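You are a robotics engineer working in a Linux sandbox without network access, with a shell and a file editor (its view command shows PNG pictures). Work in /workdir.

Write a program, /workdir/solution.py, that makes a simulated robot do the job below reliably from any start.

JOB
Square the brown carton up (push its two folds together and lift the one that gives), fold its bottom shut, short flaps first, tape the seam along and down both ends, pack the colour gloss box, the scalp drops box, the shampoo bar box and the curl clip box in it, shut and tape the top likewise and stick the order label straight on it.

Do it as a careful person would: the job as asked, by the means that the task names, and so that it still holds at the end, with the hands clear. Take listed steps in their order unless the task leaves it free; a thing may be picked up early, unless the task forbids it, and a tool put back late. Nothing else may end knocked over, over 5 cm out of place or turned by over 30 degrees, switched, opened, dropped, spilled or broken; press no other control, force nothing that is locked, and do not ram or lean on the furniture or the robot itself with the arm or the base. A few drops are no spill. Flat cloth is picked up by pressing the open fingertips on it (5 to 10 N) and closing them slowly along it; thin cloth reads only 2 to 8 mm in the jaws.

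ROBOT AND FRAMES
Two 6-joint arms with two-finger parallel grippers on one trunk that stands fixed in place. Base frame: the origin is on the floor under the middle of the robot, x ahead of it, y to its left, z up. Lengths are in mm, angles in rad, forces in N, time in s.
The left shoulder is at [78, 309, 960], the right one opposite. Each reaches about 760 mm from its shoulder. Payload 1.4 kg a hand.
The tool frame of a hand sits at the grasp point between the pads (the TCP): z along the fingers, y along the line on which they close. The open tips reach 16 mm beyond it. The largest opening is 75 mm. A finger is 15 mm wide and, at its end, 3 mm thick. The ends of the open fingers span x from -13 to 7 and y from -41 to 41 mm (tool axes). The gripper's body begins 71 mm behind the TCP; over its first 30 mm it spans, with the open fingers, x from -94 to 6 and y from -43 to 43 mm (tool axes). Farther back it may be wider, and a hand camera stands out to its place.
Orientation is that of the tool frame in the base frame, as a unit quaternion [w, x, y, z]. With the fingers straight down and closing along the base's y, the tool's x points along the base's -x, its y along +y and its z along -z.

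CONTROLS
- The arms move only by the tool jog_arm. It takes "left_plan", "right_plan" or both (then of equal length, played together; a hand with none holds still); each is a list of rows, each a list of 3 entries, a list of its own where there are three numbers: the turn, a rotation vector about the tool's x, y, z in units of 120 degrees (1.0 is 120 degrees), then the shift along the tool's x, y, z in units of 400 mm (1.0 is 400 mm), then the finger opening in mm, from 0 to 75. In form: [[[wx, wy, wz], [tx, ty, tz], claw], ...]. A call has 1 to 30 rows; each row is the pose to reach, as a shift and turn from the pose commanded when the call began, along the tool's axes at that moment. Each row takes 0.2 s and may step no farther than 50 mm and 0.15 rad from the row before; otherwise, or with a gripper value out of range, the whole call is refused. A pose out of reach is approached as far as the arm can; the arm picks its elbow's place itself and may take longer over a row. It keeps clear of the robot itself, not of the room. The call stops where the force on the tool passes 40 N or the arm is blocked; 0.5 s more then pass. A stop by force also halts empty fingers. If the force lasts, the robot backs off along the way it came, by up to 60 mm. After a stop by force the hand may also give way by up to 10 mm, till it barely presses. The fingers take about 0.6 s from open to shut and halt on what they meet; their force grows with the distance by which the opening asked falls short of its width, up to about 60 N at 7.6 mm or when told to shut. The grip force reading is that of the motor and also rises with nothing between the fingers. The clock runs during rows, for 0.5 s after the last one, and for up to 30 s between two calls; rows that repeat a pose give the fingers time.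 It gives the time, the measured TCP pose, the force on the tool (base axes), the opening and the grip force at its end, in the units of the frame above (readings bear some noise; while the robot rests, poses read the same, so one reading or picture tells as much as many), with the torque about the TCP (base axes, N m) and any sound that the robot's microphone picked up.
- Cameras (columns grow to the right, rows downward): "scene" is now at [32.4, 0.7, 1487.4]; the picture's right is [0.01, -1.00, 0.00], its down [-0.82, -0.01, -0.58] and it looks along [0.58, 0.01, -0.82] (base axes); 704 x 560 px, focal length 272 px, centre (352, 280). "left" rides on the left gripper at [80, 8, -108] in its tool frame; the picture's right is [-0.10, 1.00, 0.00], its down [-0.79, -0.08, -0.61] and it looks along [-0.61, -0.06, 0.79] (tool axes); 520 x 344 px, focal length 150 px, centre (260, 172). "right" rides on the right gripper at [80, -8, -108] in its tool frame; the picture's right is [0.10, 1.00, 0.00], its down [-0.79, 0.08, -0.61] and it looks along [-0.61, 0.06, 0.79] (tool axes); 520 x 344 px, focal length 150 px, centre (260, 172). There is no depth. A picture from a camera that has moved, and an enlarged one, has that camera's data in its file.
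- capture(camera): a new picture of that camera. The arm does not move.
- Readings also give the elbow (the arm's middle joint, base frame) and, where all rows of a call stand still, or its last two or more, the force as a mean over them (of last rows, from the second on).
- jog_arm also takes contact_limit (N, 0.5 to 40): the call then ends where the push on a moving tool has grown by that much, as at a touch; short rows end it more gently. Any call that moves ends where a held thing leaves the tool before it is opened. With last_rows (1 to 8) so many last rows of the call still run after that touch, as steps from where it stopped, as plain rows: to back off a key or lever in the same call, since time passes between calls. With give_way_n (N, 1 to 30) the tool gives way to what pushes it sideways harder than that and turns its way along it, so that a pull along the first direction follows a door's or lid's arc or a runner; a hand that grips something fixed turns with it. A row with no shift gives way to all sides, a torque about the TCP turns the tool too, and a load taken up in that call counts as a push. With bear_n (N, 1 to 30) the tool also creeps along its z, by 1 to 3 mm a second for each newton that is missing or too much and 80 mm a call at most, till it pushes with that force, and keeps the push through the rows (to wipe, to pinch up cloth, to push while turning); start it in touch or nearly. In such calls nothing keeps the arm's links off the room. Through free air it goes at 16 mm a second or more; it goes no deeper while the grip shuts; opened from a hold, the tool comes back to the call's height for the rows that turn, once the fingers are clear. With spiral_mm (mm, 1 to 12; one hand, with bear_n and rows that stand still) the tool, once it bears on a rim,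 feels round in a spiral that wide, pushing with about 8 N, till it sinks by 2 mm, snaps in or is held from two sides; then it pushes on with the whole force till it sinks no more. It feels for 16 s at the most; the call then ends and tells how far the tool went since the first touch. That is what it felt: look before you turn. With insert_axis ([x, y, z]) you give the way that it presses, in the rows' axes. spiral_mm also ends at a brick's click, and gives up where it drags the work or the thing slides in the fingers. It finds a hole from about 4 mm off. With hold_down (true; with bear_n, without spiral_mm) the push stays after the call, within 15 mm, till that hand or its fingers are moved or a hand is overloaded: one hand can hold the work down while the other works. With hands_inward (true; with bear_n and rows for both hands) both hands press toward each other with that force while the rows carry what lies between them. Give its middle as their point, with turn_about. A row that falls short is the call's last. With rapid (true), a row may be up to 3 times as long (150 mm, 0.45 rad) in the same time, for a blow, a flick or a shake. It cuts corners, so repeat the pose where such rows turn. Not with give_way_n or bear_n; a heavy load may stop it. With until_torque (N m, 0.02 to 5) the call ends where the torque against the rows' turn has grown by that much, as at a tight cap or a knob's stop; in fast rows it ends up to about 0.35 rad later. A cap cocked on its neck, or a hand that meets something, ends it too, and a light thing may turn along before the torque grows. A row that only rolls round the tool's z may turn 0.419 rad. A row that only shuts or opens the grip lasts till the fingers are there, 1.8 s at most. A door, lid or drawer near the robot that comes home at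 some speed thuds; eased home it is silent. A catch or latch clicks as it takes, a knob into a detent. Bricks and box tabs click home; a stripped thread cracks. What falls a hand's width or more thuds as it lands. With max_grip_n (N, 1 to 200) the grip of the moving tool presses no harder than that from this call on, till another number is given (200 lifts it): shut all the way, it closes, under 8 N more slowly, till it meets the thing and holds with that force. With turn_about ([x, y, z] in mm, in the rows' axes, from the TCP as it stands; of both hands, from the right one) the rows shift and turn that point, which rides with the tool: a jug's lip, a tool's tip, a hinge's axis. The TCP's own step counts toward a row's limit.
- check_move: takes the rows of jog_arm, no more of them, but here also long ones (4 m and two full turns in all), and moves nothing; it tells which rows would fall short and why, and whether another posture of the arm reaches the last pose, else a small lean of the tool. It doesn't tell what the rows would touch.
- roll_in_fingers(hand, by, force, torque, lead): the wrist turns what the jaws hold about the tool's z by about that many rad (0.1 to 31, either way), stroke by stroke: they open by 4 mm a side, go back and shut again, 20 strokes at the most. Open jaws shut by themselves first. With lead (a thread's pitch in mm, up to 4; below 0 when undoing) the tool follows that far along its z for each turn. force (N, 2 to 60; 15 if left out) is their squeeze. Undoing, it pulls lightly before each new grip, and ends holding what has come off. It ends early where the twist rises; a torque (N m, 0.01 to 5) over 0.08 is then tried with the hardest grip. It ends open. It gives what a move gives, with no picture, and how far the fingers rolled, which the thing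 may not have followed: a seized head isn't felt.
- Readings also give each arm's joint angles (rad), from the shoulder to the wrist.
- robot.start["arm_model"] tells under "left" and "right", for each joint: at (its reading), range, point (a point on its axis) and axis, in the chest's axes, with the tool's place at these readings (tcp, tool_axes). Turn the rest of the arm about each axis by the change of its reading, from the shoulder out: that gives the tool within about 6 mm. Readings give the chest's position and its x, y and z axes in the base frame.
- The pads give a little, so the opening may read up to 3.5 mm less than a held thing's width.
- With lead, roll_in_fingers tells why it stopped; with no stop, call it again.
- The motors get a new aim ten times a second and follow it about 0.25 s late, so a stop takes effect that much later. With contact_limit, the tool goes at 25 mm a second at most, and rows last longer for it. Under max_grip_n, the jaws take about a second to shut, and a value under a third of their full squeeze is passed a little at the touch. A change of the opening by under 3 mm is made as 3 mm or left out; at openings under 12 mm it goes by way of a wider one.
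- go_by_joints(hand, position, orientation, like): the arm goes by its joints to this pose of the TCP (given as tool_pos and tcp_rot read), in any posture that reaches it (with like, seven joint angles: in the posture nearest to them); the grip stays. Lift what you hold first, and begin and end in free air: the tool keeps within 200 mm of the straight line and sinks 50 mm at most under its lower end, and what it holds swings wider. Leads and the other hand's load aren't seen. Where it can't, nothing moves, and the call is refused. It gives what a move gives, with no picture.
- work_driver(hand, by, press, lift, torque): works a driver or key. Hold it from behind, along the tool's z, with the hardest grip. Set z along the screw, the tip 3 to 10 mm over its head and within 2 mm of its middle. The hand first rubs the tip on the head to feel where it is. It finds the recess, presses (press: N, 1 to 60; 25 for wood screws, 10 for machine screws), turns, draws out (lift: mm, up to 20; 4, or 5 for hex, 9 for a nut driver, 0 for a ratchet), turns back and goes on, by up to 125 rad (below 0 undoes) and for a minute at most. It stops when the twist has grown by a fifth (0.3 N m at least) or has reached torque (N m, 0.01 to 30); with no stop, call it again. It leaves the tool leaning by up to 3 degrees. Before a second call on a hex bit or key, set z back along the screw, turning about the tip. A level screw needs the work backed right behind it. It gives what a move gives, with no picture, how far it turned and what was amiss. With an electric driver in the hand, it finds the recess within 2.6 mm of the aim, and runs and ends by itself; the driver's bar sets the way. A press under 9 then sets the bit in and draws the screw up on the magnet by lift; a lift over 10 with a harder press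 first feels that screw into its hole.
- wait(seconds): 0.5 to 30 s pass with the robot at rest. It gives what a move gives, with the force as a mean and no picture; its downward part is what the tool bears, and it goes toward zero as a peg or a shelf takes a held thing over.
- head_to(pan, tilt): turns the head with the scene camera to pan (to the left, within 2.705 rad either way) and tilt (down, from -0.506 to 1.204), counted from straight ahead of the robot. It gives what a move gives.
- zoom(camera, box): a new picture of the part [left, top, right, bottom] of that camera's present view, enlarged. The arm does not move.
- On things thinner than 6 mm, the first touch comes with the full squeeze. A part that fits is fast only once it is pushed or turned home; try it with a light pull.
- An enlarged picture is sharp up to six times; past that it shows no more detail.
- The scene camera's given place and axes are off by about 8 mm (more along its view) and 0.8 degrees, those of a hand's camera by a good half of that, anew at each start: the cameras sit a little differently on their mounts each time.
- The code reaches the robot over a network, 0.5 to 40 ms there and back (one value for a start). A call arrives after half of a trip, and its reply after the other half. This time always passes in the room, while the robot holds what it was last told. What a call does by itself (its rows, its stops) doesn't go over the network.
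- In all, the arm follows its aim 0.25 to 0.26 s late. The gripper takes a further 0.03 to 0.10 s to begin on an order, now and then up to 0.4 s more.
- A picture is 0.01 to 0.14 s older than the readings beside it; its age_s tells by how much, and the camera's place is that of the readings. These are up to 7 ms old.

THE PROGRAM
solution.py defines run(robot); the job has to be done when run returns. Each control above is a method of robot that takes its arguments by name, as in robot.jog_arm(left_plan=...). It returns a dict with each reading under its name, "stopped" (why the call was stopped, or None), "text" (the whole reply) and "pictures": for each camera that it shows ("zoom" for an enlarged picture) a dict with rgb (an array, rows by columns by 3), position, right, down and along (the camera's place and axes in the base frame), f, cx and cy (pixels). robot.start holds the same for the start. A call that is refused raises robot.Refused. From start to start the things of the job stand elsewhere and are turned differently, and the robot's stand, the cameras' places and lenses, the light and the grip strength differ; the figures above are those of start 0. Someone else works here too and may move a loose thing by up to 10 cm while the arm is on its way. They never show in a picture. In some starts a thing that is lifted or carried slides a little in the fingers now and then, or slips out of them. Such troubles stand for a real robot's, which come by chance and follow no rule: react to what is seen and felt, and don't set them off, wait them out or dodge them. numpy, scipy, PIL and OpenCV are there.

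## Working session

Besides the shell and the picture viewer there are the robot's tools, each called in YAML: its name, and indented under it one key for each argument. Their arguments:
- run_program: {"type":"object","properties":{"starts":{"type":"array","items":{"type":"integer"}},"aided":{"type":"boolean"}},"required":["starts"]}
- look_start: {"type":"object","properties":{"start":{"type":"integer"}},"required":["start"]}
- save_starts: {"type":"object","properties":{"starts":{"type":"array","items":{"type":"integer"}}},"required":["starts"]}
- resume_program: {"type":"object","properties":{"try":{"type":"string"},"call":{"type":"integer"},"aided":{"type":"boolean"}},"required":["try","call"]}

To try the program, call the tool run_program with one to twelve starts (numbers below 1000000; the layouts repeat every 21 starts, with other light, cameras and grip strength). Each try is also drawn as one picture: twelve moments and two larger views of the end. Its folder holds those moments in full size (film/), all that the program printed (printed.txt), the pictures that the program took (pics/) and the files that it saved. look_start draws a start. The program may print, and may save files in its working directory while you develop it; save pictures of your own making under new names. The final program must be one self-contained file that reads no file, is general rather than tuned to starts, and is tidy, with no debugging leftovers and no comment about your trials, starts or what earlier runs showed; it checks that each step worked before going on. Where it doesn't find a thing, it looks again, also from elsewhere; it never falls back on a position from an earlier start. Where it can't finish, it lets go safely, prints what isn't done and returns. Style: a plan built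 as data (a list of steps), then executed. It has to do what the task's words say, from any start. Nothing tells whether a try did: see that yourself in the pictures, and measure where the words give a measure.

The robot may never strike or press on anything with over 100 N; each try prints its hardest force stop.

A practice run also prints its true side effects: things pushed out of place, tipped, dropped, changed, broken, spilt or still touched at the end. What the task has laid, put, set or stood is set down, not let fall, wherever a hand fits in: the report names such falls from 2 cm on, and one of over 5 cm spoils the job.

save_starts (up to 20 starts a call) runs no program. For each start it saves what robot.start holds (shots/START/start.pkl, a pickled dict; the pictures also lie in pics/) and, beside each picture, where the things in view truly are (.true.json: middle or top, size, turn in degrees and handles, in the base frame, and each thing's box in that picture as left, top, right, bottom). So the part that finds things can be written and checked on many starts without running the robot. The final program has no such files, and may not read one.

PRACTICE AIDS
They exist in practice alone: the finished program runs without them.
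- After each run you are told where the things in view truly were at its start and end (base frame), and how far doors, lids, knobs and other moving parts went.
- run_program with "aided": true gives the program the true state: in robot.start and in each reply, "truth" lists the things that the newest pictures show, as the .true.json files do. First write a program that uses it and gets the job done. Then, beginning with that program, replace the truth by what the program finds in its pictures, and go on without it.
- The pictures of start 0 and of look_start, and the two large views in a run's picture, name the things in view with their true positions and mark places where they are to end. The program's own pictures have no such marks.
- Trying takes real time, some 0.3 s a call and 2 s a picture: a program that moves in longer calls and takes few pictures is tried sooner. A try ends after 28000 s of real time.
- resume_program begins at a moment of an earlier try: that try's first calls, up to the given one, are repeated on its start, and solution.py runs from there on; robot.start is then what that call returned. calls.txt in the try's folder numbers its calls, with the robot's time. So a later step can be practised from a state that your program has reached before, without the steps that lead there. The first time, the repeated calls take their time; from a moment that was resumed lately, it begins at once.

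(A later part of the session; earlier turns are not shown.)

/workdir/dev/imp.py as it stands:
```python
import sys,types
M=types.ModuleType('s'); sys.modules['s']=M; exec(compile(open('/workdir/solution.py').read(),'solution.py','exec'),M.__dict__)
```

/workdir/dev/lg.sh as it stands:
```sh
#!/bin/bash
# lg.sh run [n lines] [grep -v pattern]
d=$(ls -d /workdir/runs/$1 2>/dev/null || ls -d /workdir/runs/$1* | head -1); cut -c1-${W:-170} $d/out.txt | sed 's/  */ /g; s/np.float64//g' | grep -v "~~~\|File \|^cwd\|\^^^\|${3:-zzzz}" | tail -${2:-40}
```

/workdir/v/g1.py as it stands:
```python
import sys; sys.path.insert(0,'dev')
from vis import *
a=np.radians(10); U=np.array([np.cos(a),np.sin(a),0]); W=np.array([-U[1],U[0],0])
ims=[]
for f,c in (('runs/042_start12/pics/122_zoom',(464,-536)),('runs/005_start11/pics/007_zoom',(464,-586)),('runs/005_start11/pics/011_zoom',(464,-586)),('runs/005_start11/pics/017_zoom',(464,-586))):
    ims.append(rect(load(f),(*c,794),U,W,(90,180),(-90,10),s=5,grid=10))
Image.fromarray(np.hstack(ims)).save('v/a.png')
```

```bash
cd /workdir; cat src/30_things.py src/60_job.py src/72_flaps.py
```

```text
# ---------------------------------------------------------------- the things of the job

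TABLE = 740.0
LENGTH, WIDTH, HEIGHT, BOARD, FLAP = 220.0, 150.0, 96.0, 3.5, 76.0
WALLS = ("front", "right", "back", "left")
LONG, SHORT = WALLS[::2], WALLS[1::2]
BOTTOM, TOP = -1, 1
BOXES = {"colour gloss box": (36, 125, 36), "scalp drops box": (36, 100, 36), "shampoo bar box": (50, 70, 30), "curl clip box": (45, 65, 25)}
LABEL = "order label"
TRUNK = [standing(0, 0, 0, 0, (100, 100, 1550)), standing(10, 0, 832, 0, (304, 864, 29))]


@dataclass
class Carton:
    """Its axes run along the front wall from right to left, from front to back, and from bottom to top.

    The angle between its walls is 2 when it is flat; a flap's angle is 0 in line with its wall and 90 when shut.
    """
    centre: np.ndarray
    axes: np.ndarray
    angle: float = 90.0
    flaps: dict = field(default_factory=lambda: dict.fromkeys(product(WALLS, (BOTTOM, TOP)), 0.0))
    goods: dict = field(default_factory=dict)

    @property
    def shell(self):
        return Solid(self.centre, self.axes, vec(LENGTH, WIDTH, HEIGHT))

    @property
    def along(self):
        return self.axes[:, 0]

    @property
    def yaw(self):
        return azimuth(self.along)

    def creases(self):
        """The middles of the four creases between the walls, from the front wall's left end round."""
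        long, short = LENGTH * self.along, WIDTH * (sin(self.angle) * self.axes[:, 1] - cos(self.angle) * self.along)
        return [self.centre + (i * long + j * short) / 2 for i, j in ((1, -1), (-1, -1), (-1, 1), (1, 1))]

    def wall(self, name):
        """A wall, with its x along it, its y inward and its z toward the top."""
        k = WALLS.index(name)
        a, b = (self.creases() * 2)[k:k + 2]
        axes = frame(self.axes[:, 2], x=a - b)
        return Solid((a + b) / 2 - axes[:, 1] * BOARD / 2, axes, vec(norm(a - b), BOARD, HEIGHT - (0, 8)[k % 2]))

    def hinge(self, name, end):
        """The middle of a flap's crease, the way its wall runs on from there, and the way inward."""
        wall = self.wall(name)
        return wall.at(0, 0, end * wall.size[2] / 2), end * wall.axes[:, 2], wall.axes[:, 1]

    def on_flap(self, name, end, angle, radius, off=0.0):
        """A point so far from a flap's crease and so far off its outer face, with the flap at this angle."""
        point, on, inward = self.hinge(name, end)
        return point + radius * (cos(angle) * on + sin(angle) * inward) + (BOARD / 2 + off) * (sin(angle) * on - cos(angle) * inward)

    def flap(self, name, end):
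        wall, point = self.wall(name), self.hinge(name, end)[0]
        middle = self.on_flap(name, end, self.flaps[name, end], FLAP / 2, -BOARD / 2)
        return Solid(middle, frame(middle - point, x=wall.axes[:, 0]), vec(wall.size[0] - 4, BOARD, FLAP))

    def solids(self):
        return [self.wall(name) for name in WALLS] + [self.flap(*key) for key in self.flaps]

    def holds(self, thing):
        return self.axes[2, 2] > 0.9 and bool((np.abs(self.shell.local(thing).centre[:2]) < self.shell.size[:2] / 2).all())

    def floor(self):
        return min(solid.corners()[:, 2].min() for solid in self.solids())

    def put(self, xy, axes=None, **changes):
        """The same carton at rest on the table somewhere else."""
        there = replace(self, centre=vec(xy[0], xy[1], 0), axes=self.axes if axes is None else axes, **changes)
        return replace(there, centre=there.centre + (TABLE - there.floor()) * EZ)

    def placed(self, x, y, yaw, **changes):
        return self.put((x, y), rot(EZ, yaw - self.yaw) @ self.axes, **changes)

    def folded(self, names, end, angle):
        return replace(self, flaps={**self.flaps, **{(name, end): angle for name in names}})

    def sheared(self, angle):
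        """At another angle, with the front wall where it is."""
        there = replace(self, angle=angle)
        return replace(there, centre=self.centre + self.creases()[0] - there.creases()[0])

    def squarer(self, most):
        """Standing, nearer to square by up to so much, with its end walls moved sideways."""
        gain = np.clip(90 - self.angle, -most, most)
        return self.placed(*self.centre[:2], self.yaw + gain * np.sign(self.axes[2, 2]), angle=self.angle + gain)


# The tape gun, in its own axes: from the handle to the roller, toward the blade's side, and up as it lies.
GUN, GUN_WEIGHT, GUN_MASS_CENTRE = "tape gun", 4.5, vec(18, -2, -2)
HANDLE, ROLL, ROLLER = vec(-50, -17.5, -4), vec(36, 10, -2), vec(141.5, -49.5, -2)
GUN_SPHERES = np.array([(u, -17.5, -2, 18) for u in range(-140, -30, 22)] + [(*(ROLL + 30 * heading(a)), 33) for a in range(0, 360, 60)]
                       + [(141.5, -49.5, n, 13) for n in (-16, 0, 16)] + [(100, -30, -18, 18), (122, -35, -14, 17), (122, -32, 12, 15)])
# ---------------------------------------------------------------- the job

PARKED = {hand: Way(vec(170, 560 * side, 1000), rot(EZ, 60 * side) @ DOWN) for hand, side in SIDE.items()}
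ABOVE_THE_TABLE = standing(620, -100, TABLE, 0, (700, 760, HEIGHT + 2 * FLAP))


@dataclass
class Held:
    """A thing in a hand: how and from where it was taken, and how it sits in the tool's axes."""
    name: str
    hand: str
    hold: "Hold"
    origin: Solid
    seat: Solid

    def at(self, thing, force=ZERO):
        """The waypoint that brings it to this place."""
        R = thing.axes @ self.seat.axes.T
        return Way(thing.centre - R @ self.seat.centre, R, 0.0, force, ZERO)


class Job:
    """What is known of the table, and the means to look and to move."""

    def __init__(self, robot):
        self.body = Body(robot)
        self.eyes = Eyes(self.body)
        self.things = {}
        self.carton = FLAT
        self.held = self.work_spot = self.packing_spot = self.lane = self.gun_home = self.stroked = None
        self.taped = set()

    def solids(self, *without):
        solids = TRUNK + [thing.bears(part) for name, thing in self.things.items() if name not in without for part in kind_for(name, thing).bulk]
        return solids + ([] if "carton" in without else self.carton.solids())

    def screens(self, name):
        """What may stand between a camera and this thing."""
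        goods = [self.carton.shell.bears(box) for box in self.carton.goods.values()]
        return self.solids(name, "table", *((GUN, "label feeder") if name == LABEL else ()))[len(TRUNK):] + goods

    def top(self, margin=0):
        """The table's top: from where to where it reaches in x and in y."""
        corners = self.things["table"].corners()[:, :2]
        return np.column_stack([np.sort(corners, 0)[3] + margin, np.sort(corners, 0)[4] - margin])

    def on_table(self, solids):
        """How far within the table's rim these solids lie."""
        points, (low, high) = np.vstack([solid.corners()[:, :2] for solid in solids]), self.top().T
        return min((points - low).min(), (high - points).min())

    def slipped(self):
        return self.held is not None and self.body.arms[self.held.hand].width < min(self.held.hold.width - 1, 3)

    def idle(self, hand):
        return not self.body.arms[hand].goal.force.any() and not (self.held and self.held.hand == hand)

    def travel(self, exact=0, shun=(), **goals):
        """Through free air; a hand that has nothing to do gets out of the way."""
        away = {h: PARKED[h] for h, arm in self.body.arms.items() if self.idle(h) and norm(arm.goal.p - PARKED[h].p) > 1}
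        self.body.travel([*self.solids(), *shun], exact, **{**away, **goals})

    def park(self, *hands):
        self.body.travel(self.solids(), **{hand: PARKED[hand] for hand in hands or SIDE})

    def aim(self, stations, options):
        """For each hand, those of its optional tool axes with which it takes its stations most easily, apart from the other hand; and the ease.

        stations(hand, axes) gives the waypoints, each among its solids.
        """
        ranked = {}
        for hand, choices in options.items():
            eases = [(least(self.body.eases(hand, stations(hand, R))), R) for R in choices]
            ranked[hand] = [(ease, R, [self.body.arms[hand].spheres_at(way)[6:] for way, _ in stations(hand, R)])
                            for ease, R in sorted(eases, key=lambda pair: pair[1][2, 2] / 20 - pair[0])[:60]]

        def checks(choice):
            yield from (ease for ease, _, _ in choice)
            for one, other in combinations(choice, 2):
                yield from (np.interp(apart(a, b), (-25, 12, 50), (-1, 0.5, 1)) for a, b in zip(one[2], other[2]))

        choice, ease = best_of([(sum(1 + R[2, 2] for _, R, _ in choice) / 40, choice) for choice in product(*ranked.values())], checks)
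        log("aim", round(ease, 2), [(h[0], round(e, 2), R[:, 2].round(2).tolist(), R[:, 0].round(2).tolist()) for h, (e, R, _) in zip(ranked, choice or ())])
        return {hand: R for hand, (_, R, _) in zip(ranked, choice or ())}, ease


def least(eases):
    """The least of some eases, 1 at most; one under 0 is bad enough."""
    low = 1.0
    for ease in eases:
        low = min(low, ease)
        if low < 0:
            break
    return low


def feasible(found, what):
    """What a search found, if it can be done at all."""
    option, ease = found
    if ease < BARELY:
        raise Failed(f"no way to {what}")
    return option


@lru_cache(maxsize=None)
def downward(most):
    """Tool axes that lean by up to so much from straight down, to all sides and at every roll."""
    leans = [(0, 0)] + [(lean, side) for lean in range(12, most + 1, 12) for side in np.linspace(0, 360, 6 + lean // 4, endpoint=False)]
    return [rot(heading(side + 90), -lean) @ rot(EZ, roll) @ DOWN for lean, side in leans for roll in range(0, 360, 30)]


def astride(across, leans=range(-60, 61, 5)):
    """Tool axes that close along this level line, at any lean."""
    return [frame(rot(across, lean) @ -EZ, y=side * across) for lean in leans for side in (1, -1)]


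def view(job, hand, target, toward, distance, span, shun=()):
    """A picture of the target from a hand's camera, looking past its fingers and what they hold in about this direction."""
    arm, other, solids = job.body.arms[hand], job.body.arms[OTHER[hand]], [*job.solids(), *shun]
    (eye, axes), other = job.eyes.mounts[hand], other.spheres_at(other.goal)
    own = np.vstack([hand_spheres(hand, round(arm.goal.grip))[:-3], arm.load.spheres])
    ranges = np.linalg.norm(own[:, :3] - eye, axis=1)
    rays = [rot(EY, up) @ rot(axes[:, 1], aside) @ axes[:, 2] for up, aside in product((0, 15, 30), (-45, -30, 0, 30, 45))]
    rays = [ray for ray in rays if (np.arccos((own[:, :3] - eye) @ ray / ranges) - np.arcsin(np.minimum(own[:, 3] / ranges, 1))).min() > 0.12]
    straight = frame(toward, x=vec(0.3, 0.2, 0.9))
    options = []
    for lean, ray, roll in product((0, 20, 40), rays, range(0, 360, 30)):
        for side in range(0, 360, 45 if lean else 360):
            R = straight @ rot(heading(side), lean) @ rot(EZ, roll) @ frame(ray, y=EY).T
            way = Way(target - R @ (eye + distance * ray), R, arm.goal.grip)
            options.append((lean / 100 + norm(arm.solve(way) - arm.q) / 8, way))

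    def checks(way):
        yield from job.body.eases(hand, [(way, solids)])
        yield min(gaps(arm.spheres_at(way), solids).min() / 25, apart(arm.spheres_at(way), other) / 60)

    job.travel(shun=shun, **{hand: feasible(best_of(options, checks), "get a good view")})
    return job.eyes.look(hand, target, span)


def clear_picture(job, solids, span, movable=tuple(SIDE)):
    """A picture of these solids from the head, with an arm parked first if it hides much of them and is free to go."""
    points = np.vstack([solid.outline()[:, :3] for solid in solids])
    whole, arms = job.eyes.placed(job.eyes.whole["scene"]), job.body.arms
    column, row = np.clip(whole.pixels(points), 0, whole.size - 1).astype(int).T
    hiding = [hand for hand in movable if whole.covered(arms[hand].spheres(arms[hand].q, arms[hand].width))[row, column].mean() > 0.12]
    if hiding:
        job.park(*hiding)
    return job.eyes.look("scene", points.mean(0), span)


def glances(job, solids, span, movable=tuple(SIDE)):
    """Pictures in which a thing should show, each with how far from its last place to seek it there:
    one close up from the head, and if the arms are free a wide one and one from each hand, high over all that may stand on the table."""
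    yield clear_picture(job, solids, span, movable), 120
    if len(movable) == 2:
        middle = np.mean([solid.centre for solid in solids], 0)
        job.park()
        yield job.eyes.look("scene", middle, span + 500), 330
        for hand in SIDE:
            with suppress(Failed):
                yield view(job, hand, middle, unit(level(middle - shoulder_of(hand))) - 1.2 * EZ, 450, 1000, [ABOVE_THE_TABLE]), 330


def find(job, name):
    thing = job.things[name]
    kind, place, others = kind_for(name, thing), place_of(thing), job.screens(name)
    for picture, reach in glances(job, kind.parts(place), 320 + max(kind.size)):
        found = kind.confirm(place, [picture], others)
        if found is None:
            found = kind.seek(round_about(place, reach), [picture], others)
        if found is not None:
            job.things[name] = kind.at(*found)
            return job.things[name]
    raise Failed(f"the {name} is not to be seen")


def seen_from(job, hand, name, thing):
    """The exact place of a thing that should lie here, as the hand over it sees it; None if it is not there."""
    kind = replace(kind_for(name, thing), foot=thing.centre[2] - thing.size[2] / 2)
    found = kind.confirm(np.r_[place_of(thing), 0], [job.eyes.look(hand, thing.centre, 2.2 * max(thing.size))], job.screens(name))
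    return None if found is None else kind.at(*found)


def scan_flap(job, carton, picture, key):
    """The carton with this flap at the angle at which its free edges lie best on the picture's; those that show on its crease tell nothing."""
    others = [solid for solid in carton.solids() if norm(solid.centre - carton.flap(*key).centre) > 1] + job.screens("carton")
    across = unit(np.cross(carton.wall(key[0]).axes[:, 0], carton.hinge(*key)[0] - picture.p))

    def support(angle):
        flaps = [carton.folded(key[:1], key[1], angle).flap(*key)]
        tracing = Tracing(picture, flaps, others, None, 12)
        free = ramp(np.abs((tracing.points(flaps) - picture.p) @ across), 5, 10)
        return free @ (tracing.scores(np.zeros(len(free))) - 0.4) - abs(angle - carton.flaps[key]) / 12

    return carton.folded(key[:1], key[1], max(range(-20, 93, 2), key=support))


def fit_carton(job, known, picture, flaps, shear):
    """The carton as the picture shows it near this guess, and how well it fits."""
    def fitted(guess, doubt):
        def carton(v):
            return guess.placed(*v[:3], angle=v[3], flaps={**guess.flaps, **dict(zip(flaps, v[4:]))})

        values = np.r_[place_of(guess), guess.angle, [guess.flaps[key] for key in flaps]]
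        found, score = fit(lambda v: carton(v).solids(), values, (5, 5, 3, shear, *[doubt] * len(flaps)), [picture], job.screens("carton"), reaches=(14, 6, 3))
        return carton(found), score

    carton, score = fitted(known, 0)
    for key in 2 * list(flaps):
        carton = scan_flap(job, carton, picture, key)
    return fitted(carton, 3) if flaps else (carton, score)


def measure(job, *guesses, flaps=(), shear=0.0, movable=tuple(SIDE)):
    """Look at the carton and note how it stands: as known, or as one of these guesses. These flaps may have moved, and its squareness by about shear.

    The farther a fit is from what is known, the better it has to be; one that reaches into the leaflet is none.
    """
    for picture, reach in glances(job, job.carton.solids(), 600, movable):
        maps, twists = edge_maps(picture), range(-reach // 4, reach // 4 + 1, 4)
        fits = [fit_carton(job, job.carton, picture, flaps, shear)]
        for guess in (job.carton, *guesses):
            shift = sweep(picture, maps, guess.solids(), job.screens("carton"), guess.centre, reach, twists)
            carton, score = fit_carton(job, guess.placed(*place_of(guess) + shift), picture, flaps, shear)
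            fits.append((carton, score - norm(shift[:2]) / 4000 - 0.02 * (guess is not job.carton)))
        fits = [(carton, score) for carton, score in fits if score > 0.39 and clearance(carton.solids(), [job.things["leaflet"]]) > -25]
        if fits:
            job.carton = max(fits, key=lambda pair: pair[1])[0]
            return job.carton
    raise Failed("the carton is not as it should be")


def glimpse(job, *guesses, shear):
    """Measure the carton if enough of it shows between the hands at work."""
    with suppress(Failed):
        measure(job, *guesses, shear=shear, movable=())
    return job.carton


# ---------------------------------------------------------------- folding flaps

FACING = dict(zip(WALLS, WALLS[2:] + WALLS[:2]))
SPRINGS_BACK_TO = 0.6


@dataclass
class Touch:
    """Fingertips on the outer face of a flap at some angle, so far from its crease and from its middle; a radius under 0 is on the wall.

    They push so hard, dipping by so much from square to the face, and brace so hard along the crease; a push under 0 is a gap of so many mm.
    A firm touch presses the flap on the goods and is not to move it. A padded one is made with one pad of the open jaws,
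    which does not slip as the fingers' sides do. A hooked one reaches over the flap and draws it by its edge.
    A diving one leans the hand outward until it has to go down into the carton.
    """
    key: tuple
    angle: float
    push: float
    radius: float
    aside: float = 0.0
    firm: bool = False
    dip: float = 0.0
    brace: float = 0.0
    manner: str = "plain"

    def on(self, carton, R, **changes):
        touch, (hinge, on, inward) = replace(self, **changes), carton.hinge(*self.key)
        crease, central = carton.wall(self.key[0]).axes[:, 0], unit(level(carton.centre - hinge))
        square, way = (cos(angle) * across - sin(angle) * on for angle, across in ((touch.angle, inward), (touch.angle + self.dip, central)))
        point = carton.on_flap(*self.key, touch.angle, self.radius) + self.aside * crease
        force = (touch.push * way + self.brace * crease) * (touch.push > 0)
        if self.manner == "diving":
            R = rot(np.cross(inward, on), np.interp(touch.angle, (100, 132), (16, 0))) @ R
        tip = touching(point, square, R, touch.push).tip
        if self.manner == "padded":
            grip = 38 + 1.6 * max(-touch.push, 0)
            return tip_at(tip + (grip / 2 + 3) * np.sign(R[:, 1] @ inward) * R[:, 1], R, grip, force)
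        return tip_at(tip, R, 0.0, force)

    def stances(self, carton):
        """The tool axes with which it may be made."""
        inward, scale = carton.hinge(*self.key)[2], 1 if self.key[0] in SHORT else (1.25, 1.75)
        pointing = [np.tan(np.radians(lean)) * inward + np.tan(np.radians(tilt)) * np.cross(inward, EZ) - EZ
                    for lean, tilt in np.multiply(grid((8, 33, 4), (-24, 25, 6)), scale)]
        return {"plain": downward(60),
                "hooked": [R for R in downward(60) if R[:, 2] @ inward < -0.2],
                "padded": [frame(z, y=side * inward) for z in pointing for side in (1, -1)],
                "diving": [frame(z, x=side * (inward - EZ / 5)) for z in pointing for side in (1, -1)]}[self.manner]


def bending(carton, key, angles, aside=0.0, manner=None):
    """The touches that bend a flap on from where it rests through these angles, or till it lies on the goods.

    A long flap is pushed somewhat downward from the start, or the carton would tip over; the near one by a pad, the far one by its edge.
    """
    rest, limit, dip = carton.flaps[key], free_swing(carton, key), 24 * (key[0] in LONG)
    manner = manner or ("padded" if carton.hinge(*key)[2][0] > 0 else "hooked")
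    return [Touch(key, max(angle, rest), 4 * np.clip((angle - rest) / 14, 0, 1), 52 + 4 * (manner == "padded"), aside, dip=np.clip(34 - angle, 0, dip), manner=manner)
            if angle <= limit else Touch(key, limit, 10, 52, firm=True, manner=manner) for angle in angles]


def propping(touches):
    """The touches on the facing wall that take up the level push of these."""
    return [Touch((FACING[touch.key[0]], touch.key[1]), 0, max(touch.push * cos(touch.angle), 0.5), -12) for touch in touches]


def holding(carton, short, long, angles, nearer, force):
    """Both hands' touches where one first presses a short flap down on the goods, out of the way of the long flap that the other then bends.

    That one pushes so much nearer to it than the middle, or the carton would turn about the pressing finger.
    """
    pressed, turned_down = carton.wall(short[0]).axes, carton.wall(long[0]).axes
    touches = bending(carton, long, angles, -nearer * np.sign(pressed[:, 1] @ turned_down[:, 0]))
    swing, side = free_swing(carton, short), np.sign(turned_down[:, 1] @ pressed[:, 0])
    presses = [Touch(short, angle, push, 45, 30 * side, True, min(98 - angle, 0))
               for angle, push in zip(np.linspace(SPRINGS_BACK_TO * swing - 6, swing + 6, 6), (0, 1, 3, 4, 8, force))]
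    braces = [replace(presses[-1], brace=-1.2 * side * touch.push * cos(touch.angle)) for touch in touches]
    return [replace(touches[0], push=-7)] * len(presses) + touches, presses + braces


def stages(first, last):
    return [*np.arange(first, last, 9), last, last]


def free_swing(carton, key):
    """How far a flap can be bent before it meets the goods, up to as far as it needs."""
    goods = [carton.shell.bears(box) for box in carton.goods.values()]
    return next((angle - 2 for angle in range(92, 149, 2) if goods and clearance([carton.folded(key[:1], key[1], angle).flap(*key)], goods) < 0), 148)


def bent(carton, touches, k, share=1.0):
    """The carton with the flaps as both hands' touches have them at this stage."""
    angles = {course[k].key: course[k].angle for course in touches.values() if course[k].radius > 0}
    return replace(carton, flaps={**carton.flaps, **{key: max(share * angle, carton.flaps[key]) for key, angle in angles.items()}})


def plan_folding(job, touches):
    """The tool axes with which the hands go through these touches; and the ease."""
    carton, last = job.carton, len(touches["left"]) - 1
    marks = [(0, -22)] + [(k, 0) for k in (last // 3, last // 2, 2 * last // 3, last - 2)]
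    among = [job.solids("carton") + bent(carton, touches, k).solids() for k, _ in marks]
    options = {h: course[0].stances(carton) for h, course in touches.items()}
    return job.aim(lambda h, axes: [(touches[h][k].on(carton, axes, push=push), solids) for (k, push), solids in zip(marks, among)], options)


def work_through(job, touches, R):
    """Lead the hands from stage to stage, and give the last one reached.

    What a crease takes is not known, and a finger that went on without its flap would slide down it: so at each stage they push harder till it follows.
    Pads that have taken hold draw the carton square, so that the short flaps pass between the long walls.
    """
    body, effort, lag = job.body, 1.0, 0.0
    for k in range(1, len(touches["left"])):
        stage = {h: course[k] for h, course in touches.items()}
        working = [h for h, touch in stage.items() if touch.push > 0 and not touch.firm]
        for _ in range(10):
            ways = {h: touch.on(job.carton, R[h], push=touch.push * (effort if h in working else 1)) for h, touch in stage.items()}
            try:
                body.move(**ways, step=5, hold=1)
            except Crowded:
                effort *= 0.8
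                break
            lag = sum((ways[h].p - body.arms[h].p) @ ways[h].force for h in working) / max([norm(ways[h].force) for h in working], default=1)
            log(f'  trace {k} f={effort:.1f} lag={lag:.0f}', *[f"{h[0]} a={stage[h].angle:.0f} e={(body.arms[h].p - ways[h].p).round()}" for h in SIDE])
            effort = float(np.clip(effort + lag / 25, 0.5, 3.5))
            if lag < 6:
                break
        if lag > 12 or max(arm.miss()[0] for arm in body.arms.values()) > 36:
            break
        if all(touch.manner == "padded" and touch.push > 2 for touch in stage.values()):
            job.carton = job.carton.squarer(5)
    return k


def fold(job, pairs):
    """Go through the easiest of these pairs of touches, each with its cost, whose pushes balance, and hold on till the creases have set;
    whether they got to the end."""
    body = job.body
    choices = [(cost, dict(zip(SIDE, order))) for cost, pair in pairs for order in (pair, pair[::-1])]
    choices = [(cost, touches) for cost, touches in choices if np.subtract(*(touches[h][0].on(job.carton, DOWN).p[1] for h in SIDE)) > -90]
    touches = feasible(best_of(choices, lambda touches: [plan_folding(job, touches)[1]]), "fold the flaps")
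    R = plan_folding(job, touches)[0]
    log('fold', {h: (course[-1].key, course[-1].aside) for h, course in touches.items()})

    def at(k, push, share=1.0):
        return {h: course[k].on(job.carton, R[h], angle=share * course[k].angle, push=push) for h, course in touches.items()}

    job.travel(exact=1, **at(0, -22))
    planned = job.carton
    if norm(glimpse(job, shear=1).centre - planned.centre) > 15 or abs(wrap(job.carton.yaw - planned.yaw)) > 6:
        raise Failed("the carton has moved")
    body.move(**at(0, -7), exact=2, tag='near')
    last = work_through(job, touches, R)
    body.wait(5)
    job.carton = bent(job.carton, touches, last, SPRINGS_BACK_TO)
    for push, share in ((0, 0.83), (0, 0.66), (0, 0.5), (-16, 0.45)):
        body.move(**at(last, push, share), step=10)
    return last > len(touches["left"]) - 3


def flap_angles(job, names, end, *guesses):
    """Measure these flaps, which may also stand at any of these angles; the head cannot tell a short flap's angle finely."""
    job.park()
    carton = job.carton
    shapes = [replace(carton, flaps={**carton.flaps, **{(name, end): angle for name, angle in zip(names, angles) if angle is not None}})
              for angles in product((None, *guesses), repeat=len(names))]
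    carton = measure(job, *shapes[1:], flaps=[(name, end) for name in LONG], shear=2)
    return [carton.flaps[name, end] for name in names]


def fold_short(job, end):
    """A flap springs back by two fifths, so the short ones are bent well past shut: else the long ones would catch on their corners.

    The open tube would fold up between two fingers that slip, so its flaps are begun with the pads.
    """
    if end == BOTTOM:
        stand_up(job)
    else:
        bring(job, job.work_spot, nearest_yaw(measure(job), WORK_YAW), 30)
    for manner, last in (("padded", 72), ("diving", 148))[end == TOP:]:
        rest = min(job.carton.flaps[name, end] for name in SHORT)
        if rest < last / 2 or manner == "diving":
            through = fold(job, [(0, [bending(job.carton, (name, end), stages(rest, last), manner=manner) for name in SHORT])])
            if min(flap_angles(job, SHORT, end, 0)) < 35 or not through:
                raise Failed("the short flaps do not stay down")


def fold_long(job, end):
    """One after the other, while the other hand props the facing wall, or holds down a short flap till a long one keeps it down."""
    risen = [name for name in SHORT if free_swing(job.carton, (name, end)) < 135]
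    for tries, force in enumerate((20, 25, 25, 25, 25)):
        courses = {(name, end): stages(angle, 87) for name, angle in zip(LONG, flap_angles(job, LONG, end, 10)) if angle < 42}
        if not courses:
            return
        if tries == len(courses) == 2:
            fold_short(job, end)
        bring(job, job.work_spot, nearest_yaw(job.carton, WORK_YAW), 36)
        if risen and len(courses) == 2:
            fold(job, [((50 - nearer) / 80, holding(job.carton, (risen[0], end), *course, nearer, force)) for course in courses.items() for nearer in (50, 35, 20)])
        else:
            fold(job, [(0, (touches, propping(touches))) for touches in (bending(job.carton, *course) for course in courses.items())])
        job.carton = job.carton.folded(risen, end, 86)
    raise Failed("the long flaps do not fold")


def on_seam(carton, along, above=0.0, aside=0.0):
    """A point on the upper end of the standing carton, so far from its middle toward the robot's left and away from it."""
    d = seam_way(carton)
    return carton.centre + along * d + aside * np.cross(d, EZ) + ((HEIGHT + BOARD) / 2 + above) * EZ


def hold_shut(job, end, beside, force=14):
    """Press the long flaps down with the left hand's fingers astride the seam, and keep them so, clear of the right hand at this waypoint."""
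    body, carton = job.body, job.carton
    shut = carton.folded(WALLS, end, 90)
    among = job.solids("carton") + shut.solids()

    def at(R, above, grip, share=0.0):
        return tip_at(on_seam(carton, 76, above), R, grip, -share * force * EZ)

    R = feasible(job.aim(lambda h, axes: [(at(axes, above, 44), among) if h == "left" else (beside, TRUNK) for above in (0, 30, 60)],
                         {"left": astride(np.cross(seam_way(carton), EZ)), "right": [beside.R]}), "hold the flaps")["left"]
    job.travel(exact=1, left=at(R, 64, 70))
    body.move(left=[at(R, 36, 70), at(R, 22, 58, 0.5), at(R, 10, 46, 0.8), at(R, 1, 40, 1)], step=6, hold=2, tag='shut')
    job.carton = shut
    untaped = not any((name, end) in job.taped for name in SHORT)
    flaps = glimpse(job, *(shut.folded([name], end, 50) for name in LONG if untaped), shear=1).flaps
    if body.left.tip[2] - on_seam(carton, 76)[2] > 12 or min(flaps[name, end] for name in LONG) < 90:
        raise Failed("the long flaps do not shut")
```

```bash
cd /workdir; cat dev/guard.py; cat /tmp/g1.py; cat dev/fake.py | head -150
```

```text
exec(open('/workdir/dev/imp.py').read())
from s import *
import re, json
rd={'left_joint angles':[0,0,0,1.5,1,1.5,0],'right_joint angles':[0,0,0,1.5,1,1.5,0],'left_width':75,'right_width':75}
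arms={h:Arm(h,rd) for h in SIDE}
D=[]
for l in open('/workdir/runs/099_start2/probes.jsonl'):
    r=json.loads(l); m=re.search(r'\(row (\d+): ([^;]*); short by ([\d.]+)',r['check'])
    h=r['hand']; o=OTHER[h]
    k,why,short=(int(m[1]),m[2],float(m[3])) if m else (31,'free',0)
    p=np.array(r['p'])+np.array(r['d'])*(4*(k-1)-short)
    D.append(dict(kind=r['kind'],h=h,k=k,why=why,short=short,q={h:inverse(h,p,np.array(r['R'])),o:inverse(o,*map(np.array,r['still']))},qm=np.delete(r['q'][o],2),grips=r['grips']))
exec(open('/workdir/dev/guard.py').read())
from collections import Counter, defaultdict
print(Counter((d['kind'],d['why'],d['k']==1) for d in D)); print(Counter(d['short'] for d in D).most_common(8))
names=['tip']*4+['finger']*12+['body']*9+['motor']*2+['cam']*3+['yawm']*2+['fore']*5+['upper']*2
G=defaultdict(list)
for d in D:
    if d['kind']=='arm' and d['k']>1 and ('other' in d['why'] or d['why']=='free'):
        a,b=(arms[h].spheres(d['q'][h],d['grips'][h]) for h in SIDE)
        g=np.linalg.norm(a[:,None,:3]-b[None,:,:3],axis=2)-a[:,None,3]-b[None,:,3]; i,j=np.unravel_index(g.argmin(),g.shape)
        G[tuple(sorted((names[i],names[j]))),d['why']=='free'].append(g.min())
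for k,v in sorted(G.items(),key=lambda kv:-len(kv[1]))[:30]: print(k,len(v),np.percentile(v,(0,10,50,90,100)).round())
G=defaultdict(list)
for d in D:
    if d['kind']=='body' and d['k']>1 and ('body' in d['why'] or d['why']=='free'):
        a=arms[d['h']].spheres(d['q'][d['h']],d['grips'][d['h']]); g=np.array([gaps(a,[t]) for t in TRUNK]); t,i=np.unravel_index(g.argmin(),g.shape)
        G[names[i],t,d['why']=='free'].append(g.min())
for k,v in sorted(G.items(),key=lambda kv:-len(kv[1])): print(k,len(v),np.percentile(v,(0,10,50,90,100)).round())
"""Dry run of solution.py on a perfect robot from the surveyed layouts: fake.py K [last step]"""
import sys, pickle, os, json, types, numpy as np
k = sys.argv[1]; os.makedirs(f'/tmp/fake/{k}', exist_ok=True); os.chdir(f'/tmp/fake/{k}')
if os.path.exists('out.txt'): os.remove('out.txt')
M = types.ModuleType('solution'); sys.modules['solution'] = M; G = M.__dict__
exec(compile(open('/tmp/sol_fake.py').read(), 'solution.py', 'exec'), G)
class Fake:
    class Refused(Exception): pass
    start = {}; t = 0
    def reply(s):
        out = dict(t=round(s.t, 1), stopped=None, text='')
        for h, a in s.job.body.arms.items():
            q = a.solve(a.goal.moved(-8 * M.unit(a.goal.force)) if h == 'right' and a.goal.force[1] > 1.5 and s.job.carton.angle < 12 and s.job.body.left.goal.force[2] < -10 else a.goal); q = np.clip(q - a.zero - M.droop(h, q) + M.SAG * a.effort(a.goal, q), M.LOW, M.HIGH)
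            out.update({h + '_joint angles': np.insert(q, 2, 0), h + '_width': s.width(h, a), h + '_force': [0, 0, 0]})
        return out
    def width(s, h, a):
        if a.goal.grip: a.had = None; return a.goal.grip
        if getattr(a, 'had', None): return a.had
        if a.width > 15:
            for n, t in s.job.things.items():
                if n in M.BOXES and np.linalg.norm(t.centre - a.goal.p) < 55: a.had = t.size[0]; return a.had
                if n == M.GUN and np.linalg.norm(t.centre - a.goal.p) < 90: a.had = 21.8; return 21.8
            if np.linalg.norm(s.job.carton.flap('back', -1).centre - a.goal.p) < 60: a.had = 3; return 3
        return 0.0
    def jog_arm(s, **k): s.t += 0.5 + 0.2 * len(k.get('left_plan') or k.get('right_plan')); return s.reply()
    def wait(s, seconds): s.t += seconds; return s.reply()
    def go_by_joints(s, **k): s.t += 0.7; return s.reply()
f = Fake()
_thaw = M.thaw
def thaw(o):
    x = _thaw(o)
    if isinstance(x, M.Job):
        f.job = x
        for a, v in dict(work_spot=None,packing_spot=None, lane=None, gun_home=None, stroked=None, taped=set()).items(): vars(x).setdefault(a, v)
        vars(x.carton).setdefault('goods', {})
    return x
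M.thaw = thaw
M.Eyes.look = lambda *a, **k: None
def measure(job, *guesses, movable=tuple(M.SIDE), **k):
    c = job.carton
    for key, a in c.flaps.items():
        if key[0] in M.SHORT and 78 < a < 84: c.flaps[key] = 85
    M.clear_picture(job, c.solids(), 500, movable); return c
def find(job, name):
    M.clear_picture(job, M.kind_for(name, job.things[name]).parts(M.place_of(job.things[name])), 300); return job.things[name]
M.measure, M.find = measure, find
M.seen_from = lambda job, hand, name, thing: thing
M.label_on_carton = lambda job, near, sure: near
M.check_feeder = lambda job: None
M.shows_tape = M.opens = lambda *a: True
M.reseat = M.peek = M.see = lambda *a, **k: None
M.Arm.learn = lambda *a: None
for name in ('wall_taped', 'label_pose'):
    if 'FAKE_' + name in G: G[name] = G['FAKE_' + name]
if len(sys.argv) > 3: M.STATE = open(f'state_{sys.argv[3]}.txt').read().split()[1]
else: M.STATE = open(f'/workdir/v/lay/{k}.txt').read().split()[1]
if len(sys.argv) > 2 and sys.argv[2] != '-': M.STEPS = M.STEPS[:[s[0] for s in M.STEPS].index(sys.argv[2]) + 1]
M.RETRY = False
M.run(f)
```

```bash
cd /workdir; cat dev/imp.py; python3 /tmp/g1.py; cat dev/cases.py | head -60; cat dev/data.py
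```

```text
import sys,types
M=types.ModuleType('s'); sys.modules['s']=M; exec(compile(open('/workdir/solution.py').read(),'solution.py','exec'),M.__dict__)
Counter({('arm', 'the arm would meet the other arm', False): 638, ('arm', 'free', False): 502, ('body', "the arm would meet the robot's body", False): 336, ('body', 'free', False): 45, ('body', 'joint 6 at its end (1 is at the shoulder)', True): 2, ('body', 'joint 4 at its end (1 is at the shoulder)', True): 1})
[(0, 547), (6.0, 259), (4.0, 250), (5.0, 226), (3.0, 132), (7.0, 107), (123.0, 1), (47.0, 1)]
(('body', 'yawm'), False) 160 [-30. -22.  -9.   2.  15.]
(('yawm', 'yawm'), False) 117 [-36. -28. -22. -12.   9.]
(('fore', 'yawm'), False) 109 [-33. -19. -14.  -7.  16.]
(('body', 'cam'), True) 70 [-41. -33. -22. -11.   4.]
(('body', 'finger'), True) 59 [-31. -27. -22.  -9.   2.]
(('finger', 'yawm'), False) 58 [-20. -14.  -4.   6.  13.]
(('cam', 'yawm'), False) 52 [-28. -24. -16.  -7.  -2.]
(('body', 'yawm'), True) 51 [-35. -32. -17.  -3.   7.]
(('body', 'body'), True) 48 [-40. -34. -27. -14.   1.]
(('yawm', 'yawm'), True) 45 [-38. -31. -25. -15.   2.]
(('cam', 'finger'), True) 41 [-29. -24. -19.  -5.  13.]
(('motor', 'yawm'), False) 33 [-23. -22. -18. -13. -12.]
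(('finger', 'finger'), True) 31 [-25. -20. -14.  -6.  -4.]
(('finger', 'tip'), True) 31 [-17. -15. -10.   2.  13.]
(('fore', 'yawm'), True) 25 [-40. -39. -21. -12.  -6.]
(('tip', 'yawm'), False) 24 [-18. -17.  -7.  -2.   2.]
(('cam', 'yawm'), True) 23 [-39. -31. -18.  -6.   1.]
(('cam', 'cam'), True) 20 [-33. -23.  -9.  -4.   7.]
(('body', 'tip'), True) 20 [-25. -22. -13.  -6.  10.]
(('body', 'finger'), False) 17 [-24. -23. -17.  -7.  -3.]
(('cam', 'tip'), True) 14 [-15. -13.  -6.   8.  10.]
(('motor', 'tip'), False) 10 [-11. -10.  -4.   9.  12.]
(('body', 'body'), False) 10 [-31. -31. -22. -12. -12.]
(('motor', 'yawm'), True) 9 [-23. -23. -14.   1.  10.]
(('body', 'motor'), False) 9 [-9. -6.  2.  7.  8.]
(('body', 'tip'), False) 9 [-23. -21.  -8.   2.   3.]
(('body', 'fore'), False) 8 [ 1.  3.  6. 17. 20.]
(('finger', 'yawm'), True) 7 [-12. -12.  -8.  -3.  -0.]
(('cam', 'motor'), False) 6 [-15. -15.  -7.   1.   2.]
(('finger', 'motor'), False) 6 [-9. -8.  4. 17. 18.]
('cam', np.int64(1), False) 125 [-17. -13.   2.  12.  23.]
('finger', np.int64(1), False) 70 [-3.  2.  7. 19. 39.]
('body', np.int64(1), False) 53 [-15.  -8.   3.  17.  26.]
('fore', np.int64(1), False) 33 [-11. -10.  -7.  -2.   6.]
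('motor', np.int64(1), False) 23 [-13. -13. -10.  -2.  34.]
('cam', np.int64(1), True) 22 [-21. -13.  -5.   6.  12.]
('tip', np.int64(1), False) 16 [-4. -2.  2.  6.  7.]
('fore', np.int64(0), True) 11 [-49. -41. -32. -19.  -8.]
('yawm', np.int64(1), False) 10 [-22. -17. -14.  -8.   1.]
('fore', np.int64(0), False) 4 [-22. -15.  -1.  -0.   0.]
('fore', np.int64(1), True) 3 [-10.  -9.  -4.  -2.  -1.]
('motor', np.int64(1), True) 3 [-8. -8. -8. -3. -2.]
('tip', np.int64(1), True) 2 [18. 19. 21. 24. 24.]
('yawm', np.int64(0), True) 2 [-37. -34. -20.  -5.  -2.]
('yawm', np.int64(0), False) 2 [-39. -34. -11.  12.  18.]
('cam', np.int64(0), True) 1 [-38. -38. -38. -38. -38.]
('body', np.int64(1), True) 1 [11. 11. 11. 11. 11.]
"""Replay of recorded perception cases: for name, n, job, args, kw, shots in cases(run)"""
exec(open('/workdir/dev/data.py').read())
import base64
def cases(run, which=None):
    D = load(run)
    for line in open(rundir(run) + '/cases.txt'):
        name, n, frozen = pickle.loads(base64.b64decode(line))
        if which and name != which: continue
        job, a, k = thaw(frozen)
        yield name, n, job, a, k, [d for d in D if d['n'] > n]
exec(open('/workdir/dev/imp.py').read())
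from s import *
import json,glob,time,pickle,os,sys
from PIL import Image
def rundir(run): return f"/workdir/runs/{run}" if os.path.isdir(f"/workdir/runs/{run}") else glob.glob(f"/workdir/runs/{run}*")[0]
def load(run):
    d=rundir(run)
    rows=[json.loads(l) for l in open(d+'/truth.jsonl')]
    fs=sorted(glob.glob(d+'/pics/*.png'),key=lambda f:int(os.path.basename(f).split('_')[0])); fs=[f for f in fs if not os.path.basename(f).startswith('000')]
    out=[]; k=len(fs)-1
    for r in rows[::-1]:
        want='zoom' if r['call']=='zoom' else r['args']['camera']
        while not fs[k].endswith(want+'.png'): k-=1
        f=fs[k]; k-=1
        j=json.load(open(f[:-4]+'.json')); j['rgb']=np.array(Image.open(f).convert('RGB'))
        out.append(dict(name=os.path.basename(f)[:-4],cam=r['args']['camera'],shot=j,read=r['read'],truth=r['truth'],n=r['n'],call=r['call']))
    return out[::-1]
class Still:
    def __init__(s,start): s.start=start
def start_of(run):
    d=rundir(run); P={}
    for c in ('scene','left','right'):
        j=json.load(open(f'{d}/pics/000_{c}.json')); j['rgb']=np.array(Image.open(f'{d}/pics/000_{c}.png').convert('RGB')); P[c]=j
    return P
def restore(run,step='cal'):
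    import base64
    n,s=open(rundir(run)+f'/state_{step}.txt').read().split()
    return thaw(pickle.loads(base64.b64decode(s))[2])
def placed(job,d):
    job.body.take(scalars(d['read'])); p=job.eyes.placed(Picture.given(d['cam'],d['shot'])); return replace(p,hidden=p.covered(job.body.spheres()))
def draw(im,pic,solids,col=(255,0,0),k=1):
    for s in solids:
        c=s.corners()
        if pic.depth(c).min()<20: continue
        u=(pic.pixels(c)+.5)*k-.5
        for bit in (1,2,4):
            for i in range(8):
                if not i&bit: cv2.line(im,tuple((u[i]*16).astype(int).tolist()),tuple((u[i|bit]*16).astype(int).tolist()),col,1,cv2.LINE_AA,4)
    return im
def sheet(ims,cols,name='a',w=None):
    w=w or 1500//cols; ims=[cv2.resize(i,(w,int(w*i.shape[0]/i.shape[1])),interpolation=cv2.INTER_AREA) for i in ims]; h=max(i.shape[0] for i in ims)
    W=np.zeros((h*((len(ims)+cols-1)//cols),w*cols,3),np.uint8)
    for k,i in enumerate(ims): W[k//cols*h:k//cols*h+i.shape[0],k%cols*w:(k%cols+1)*w]=i
    Image.fromarray(W).save(f'/workdir/v/{name}.png')
def scalars(r): return {k:(v[0] if len(v)==1 else v) for k,v in r.items()}
RUNS=['060_start0','061_start1','060_start2']+[f'061_start{k}' for k in range(3,14)]+['060_start20']

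def traced(pic,solids,k=2,box=None,col=(0,255,255)):
    im=cv2.resize(pic.rgb,None,fx=k,fy=k,interpolation=cv2.INTER_CUBIC); t=Tracing(pic,solids,[],None,3)
    for a,r in zip(t.at,t.run): cv2.line(im,tuple((((a-r/4+.5)*k-.5)*16).astype(int).tolist()),tuple((((a+r/4+.5)*k-.5)*16).astype(int).tolist()),col,1,cv2.LINE_AA,4)
    if box and len(t.at):
        c=(t.at.min(0)+t.at.max(0))/2*k; h=np.ptp(t.at,axis=0).max()*k*.6+6
        im=cv2.getRectSubPix(im,(int(2*h),int(2*h)),tuple(c.tolist()))
    return im
```

```bash
cd /workdir; W=170 dev/lg.sh 096_start45 60 "trace" | tail -60
```

```text
 ?? lower #769 l e=[ 2.6 -3.2 3.2] p=[ 399. -136.1 954.9] q=[0.85, 0.9, 0.7, 1.08, 1.24, -0.34] dq=[-0.1 -0.5 1.3 0. -0.2 -0. ] cmd=[ 0.2 1. -0.1 -1.2 0.8 0.8]
 lower #772 t=1472.2 l tip=[ 398. -141.7 885.3] e=[ 1.2 -0.4 -0.8] re=[-0.1 -0.1 0.1] w=44.2
 lower #775 t=1476.6 l tip=[ 396.4 -139.9 835.4] e=[-0.3 1.3 -0.7] re=[0.2 0.2 0.1] w=44.2
 lower #777 t=1479.7 l tip=[ 400.3 -153.9 798.5] e=[-0.2 0.8 -1.1] re=[0.1 0.1 0.2] w=44.2
 set #778 t=1481.1 l tip=[ 399.9 -156.6 797.4] e=[-0.5 -1.9 3.7] re=[ 0. -0.1 -0.1] w=44.2
 free #781 t=1485.3 l tip=[ 402.2 -157.2 825.7] e=[ 1.6 -2.4 7. ] re=[-0.5 -0.6 -0.1] w=56.1
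 ?? free #781 l e=[ 1.6 -2.4 7. ] p=[ 401.7 -148.8 839.3] q=[0.87, 0.97, 1.04, 0.67, 1.25, -0.33] dq=[-0.1 0.5 0.6 -0.2 -0.1 0. ] cmd=[ 0.3 -2.4 1.1 -1.6 1.1 -0.7
 confirm [ 400.1 -143. 15.6 1.6] 1.02
== curl done #784 t=1489.0 cpu=5.5
 seen #788 [411.8 -80. 789.8] psi=-74.7 ang=90.2 fb=90 rb=90 bb=90 lb=90 s=[0.57, 0.57] moved=[ 2.2 -1.1] -0.1
 TRUE #788 [413. -80.5 789.9] psi=-74.3 ang=90.2 up=[0.1 0. ] n=2
aim 1.0 [('l', 1.0, [-0.06, -0.58, -0.81], [-0.48, -0.69, 0.54]), ('r', 1.0, [0.0, 0.41, -0.91], [0.0, 0.91, 0.41])]
aim 1.0 [('l', 1.0, [-0.06, -0.58, -0.81], [-0.48, -0.69, 0.54]), ('r', 1.0, [0.0, 0.41, -0.91], [0.0, 0.91, 0.41])]
 near #794 t=1511.7 l tip=[382.4 40. 809.8] e=[ 2.6 -0.4 0.9] re=[-0.1 -0.4 -0. ] w=0.0
 near #794 t=1511.7 r tip=[ 448.2 -200.3 811.5] e=[ 1.8 -0.3 1.4] re=[-0.1 -0.3 -0.3] w=0.0
 seen #799 [ 425.6 -145.9 789.8] psi=-74.6 ang=90.0 fb=90 rb=90 bb=90 lb=90 s=[0.58, 0.58] moved=[0. 4.1] 0.4
 TRUE #799 [ 426.8 -145.5 790. ] psi=-74.2 ang=90.4 rb=90 lb=90 bb=90 fb=90 up=[-0. -0.] n=11
aim 0.78 [('l', 1.0, [0.07, -0.27, -0.96], [-0.25, 0.93, -0.28]), ('r', 0.78, [0.0, 0.35, -0.94], [-0.31, 0.89, 0.34])]
aim 0.78 [('l', 1.0, [0.07, -0.27, -0.96], [-0.25, 0.93, -0.28]), ('r', 0.78, [0.0, 0.35, -0.94], [-0.31, 0.89, 0.34])]
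fold {'left': (('right', 1), 0.0), 'right': (('left', 1), 0.0)}
 seen #805 [ 425.5 -146.1 789.8] psi=-74.8 ang=89.9 fb=90 rb=90 bb=90 lb=90 s=[0.57, 0.58] moved=[-0.1 -0.2] -0.1
 TRUE #805 [ 426.8 -145.5 790. ] psi=-74.2 ang=90.4 rb=90 lb=90 up=[0. 0.] n=11
 near #808 t=1534.5 l tip=[391.3 -22.1 878.7] e=[-0.6 0.3 -2.2] re=[ 0.3 0.1 -0. ] w=0.0
 near #808 t=1534.5 r tip=[ 458.9 -265.1 884. ] e=[0.4 0.3 0.6] re=[-0.1 -0.4 0.4] w=0.0
 seen #837 [ 423.3 -145.6 789.8] psi=-74.3 ang=90.6 fb=90 rb=90 rt=89 bb=90 lb=90 lt=61 s=[0.61, 0.62, 0.54, 0.56, 0.52] moved=[-2.2 0.4] 0.5
 TRUE #837 [ 427. -145.5 790. ] psi=-73.9 ang=90.6 up=[0. 0.] n=3
== tshort done #837 t=1577.0 cpu=16.7
 seen #841 [ 423.3 -145.6 789.8] psi=-74.3 ang=90.6 fb=90 rb=90 rt=89 bb=90 lb=90 lt=61 s=[0.63, 0.63, 0.62, 0.62, 0.63] moved=[0. 0.] 0.0
 TRUE #841 [ 427. -145.5 790. ] psi=-73.9 ang=90.6 up=[0. 0.] n=3
aim 0.36 [('l', 0.38, [0.28, -0.46, -0.84], [-0.23, 0.82, -0.52]), ('r', (0.36), [0.13, 0.73, -0.67], [-0.83, -0.29, -0.48])]
aim -1.01 [('l', (-0.01), [0.18, -0.56, -0.81], [-0.54, -0.74, 0.39]), ('r', 1.0, [0.15, 0.56, -0.81], [-0.23, 0.82, 0.52])]
aim 0.2 [('l', (0.2), [0.54, -0.24, -0.81], [-0.48, -0.87, -0.06]), ('r', (0.29), [-0.29, 0.51, -0.81], [0.55, 0.78, 0.29])]
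aim -1.01 [('l', -0.01, [0.7, -0.25, -0.67], [0.45, 0.89, 0.13]), ('r', 0.89, [0.21, -0.0, -0.98], [0.0, 1.0, 0.0])]
aim 0.47 [('l', (0.68), [0.6, -0.45, -0.66], [-0.2, 0.72, -0.67]), ('r', (0.47), [-0.06, 0.58, -0.81], [-0.48, 0.69, 0.54])]
aim -1.01 [('l', -0.01, [-0.13, -0.73, -0.67], [0.83, 0.29, -0.48]), ('r', 1.0, [0.22, 0.41, -0.88], [-0.25, 0.9, 0.36])]
aim 0.2 [('l', (0.2), [0.54, -0.24, -0.81], [-0.48, -0.87, -0.06]), ('r', (0.5), [-0.06, 0.58, -0.81], [-0.85, 0.39, 0.35])]
aim -1.01 [('l', -0.01, [0.7, -0.25, -0.67], [0.45, 0.89, 0.13]), ('r', 0.78, [0.21, -0.0, -0.98], [0.0, 1.0, 0.0])]
aim 0.47 [('l', (0.57), [0.55, -0.49, -0.68], [-0.2, 0.72, -0.67]), ('r', (0.47), [-0.06, 0.58, -0.81], [-0.48, 0.69, 0.54])]
aim -1.03 [('l', -0.03, [-0.2, -0.07, -0.98], [-0.98, 0.01, 0.2]), ('r', 1.0, [0.12, 0.22, -0.97], [-0.27, 0.95, 0.18])]
aim 0.2 [('l', (0.2), [0.54, -0.24, -0.81], [-0.48, -0.87, -0.06]), ('r', (0.37), [0.16, 0.13, -0.98], [-0.99, 0.01, -0.16])]
aim 0.36 [('l', 0.38, [0.28, -0.46, -0.84], [-0.23, 0.82, -0.52]), ('r', (0.36), [0.13, 0.73, -0.67], [-0.83, -0.29, -0.48])]
fold {'left': (('front', 1), (50.0)), 'right': (('left', 1), (30.0))}
 ?? #846 l e=[-1. 1.6 -4.5] p=[ 368.5 -196.7 906.4] q=[1.05, 0.95, 0.82, 0.82, 1.59, -0.21] dq=[-0.1 -0.1 -0.7 0.2 -0.2 0. ] cmd=[-0.3 -1.9 0.4 -1.2 0.7 -0.7] ap
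 seen #850 [ 423.3 -145.6 789.8] psi=-74.3 ang=90.6 fb=90 rb=90 rt=89 bb=90 lb=90 lt=61 s=[0.64, 0.64] moved=[0. 0.] 0.0
 TRUE #850 [ 426.8 -145.5 790. ] psi=-74.2 ang=90.4 lt=62 rt=91 lb=90 fb=90 bb=90 up=[-0. -0.] n=11
 near #853 t=1642.3 l tip=[ 376.9 -206.5 895.8] e=[-0.4 -0.8 0. ] re=[-0. -0.1 -0.1] w=49.5
 near #853 t=1642.3 r tip=[ 475.6 -212.8 866.7] e=[-1.5 0.2 -2.2] re=[ 0.1 0.3 -0.1] w=0.0
 seen #884 [ 424.6 -145.3 789.8] psi=-74.1 ang=90.4 fb=90 ft=52 rb=90 rt=89 bb=90 lb=90 lt=86 s=[0.65, 0.65, 0.65, 0.65, 0.64] moved=[1.3 0.4] 0.2
 TRUE #884 [ 426.9 -145.2 789.9] psi=-73.9 ang=90.4 up=[0.1 0. ] n=2
aim 0.77 [('l', (0.77), [0.54, -0.24, -0.81], [-0.84, -0.07, -0.54]), ('r', 1.0, [0.2, 0.35, -0.91], [-0.52, 0.83, 0.2])]
aim 0.99 [('l', (0.99), [0.72, -0.49, -0.5], [-0.45, 0.22, -0.86]), ('r', 1.0, [0.2, 0.35, -0.91], [-0.83, -0.44, -0.35])]
aim 0.99 [('l', (0.99), [0.72, -0.49, -0.5], [-0.45, 0.22, -0.86]), ('r', 1.0, [0.2, 0.35, -0.91], [-0.83, -0.44, -0.35])]
fold {'left': (('front', 1), 0.0), 'right': (('back', 1), 0.0)}
 TEXT 887 left hand out of reach, approached as far as the arm can: row 24 (row 24: the arm would meet the robot's body; short by 6.0 mm and 0.017 rad)
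 TEXT 890 left hand out of reach, approached as far as the arm can: row 1 (row 1: the arm would meet the robot's body; short by 11.0 mm and 0.035 rad)
 TEXT 893 left hand out of reach, approached as far as the arm can: row 1 (row 1: the arm would meet the robot's body; short by 13.0 mm and 0.035 rad)
MISHAP tlong the arms are in each other's way # 893
 TEXT 896 left hand out of reach, approached as far as the arm can: row 1 (row 1: the arm would meet the robot's body; short by 9.0 mm and 0.017 rad)
 TEXT 899 left hand out of reach, approached as far as the arm can: row 1 (row 1: the arm would meet the robot's body; short by 10.0 mm and 0.017 rad)
 TEXT 902 left hand out of reach, approached as far as the arm can: row 1 (row 1: the arm would meet the robot's body; short by 11.0 mm and 0.035 rad)
```

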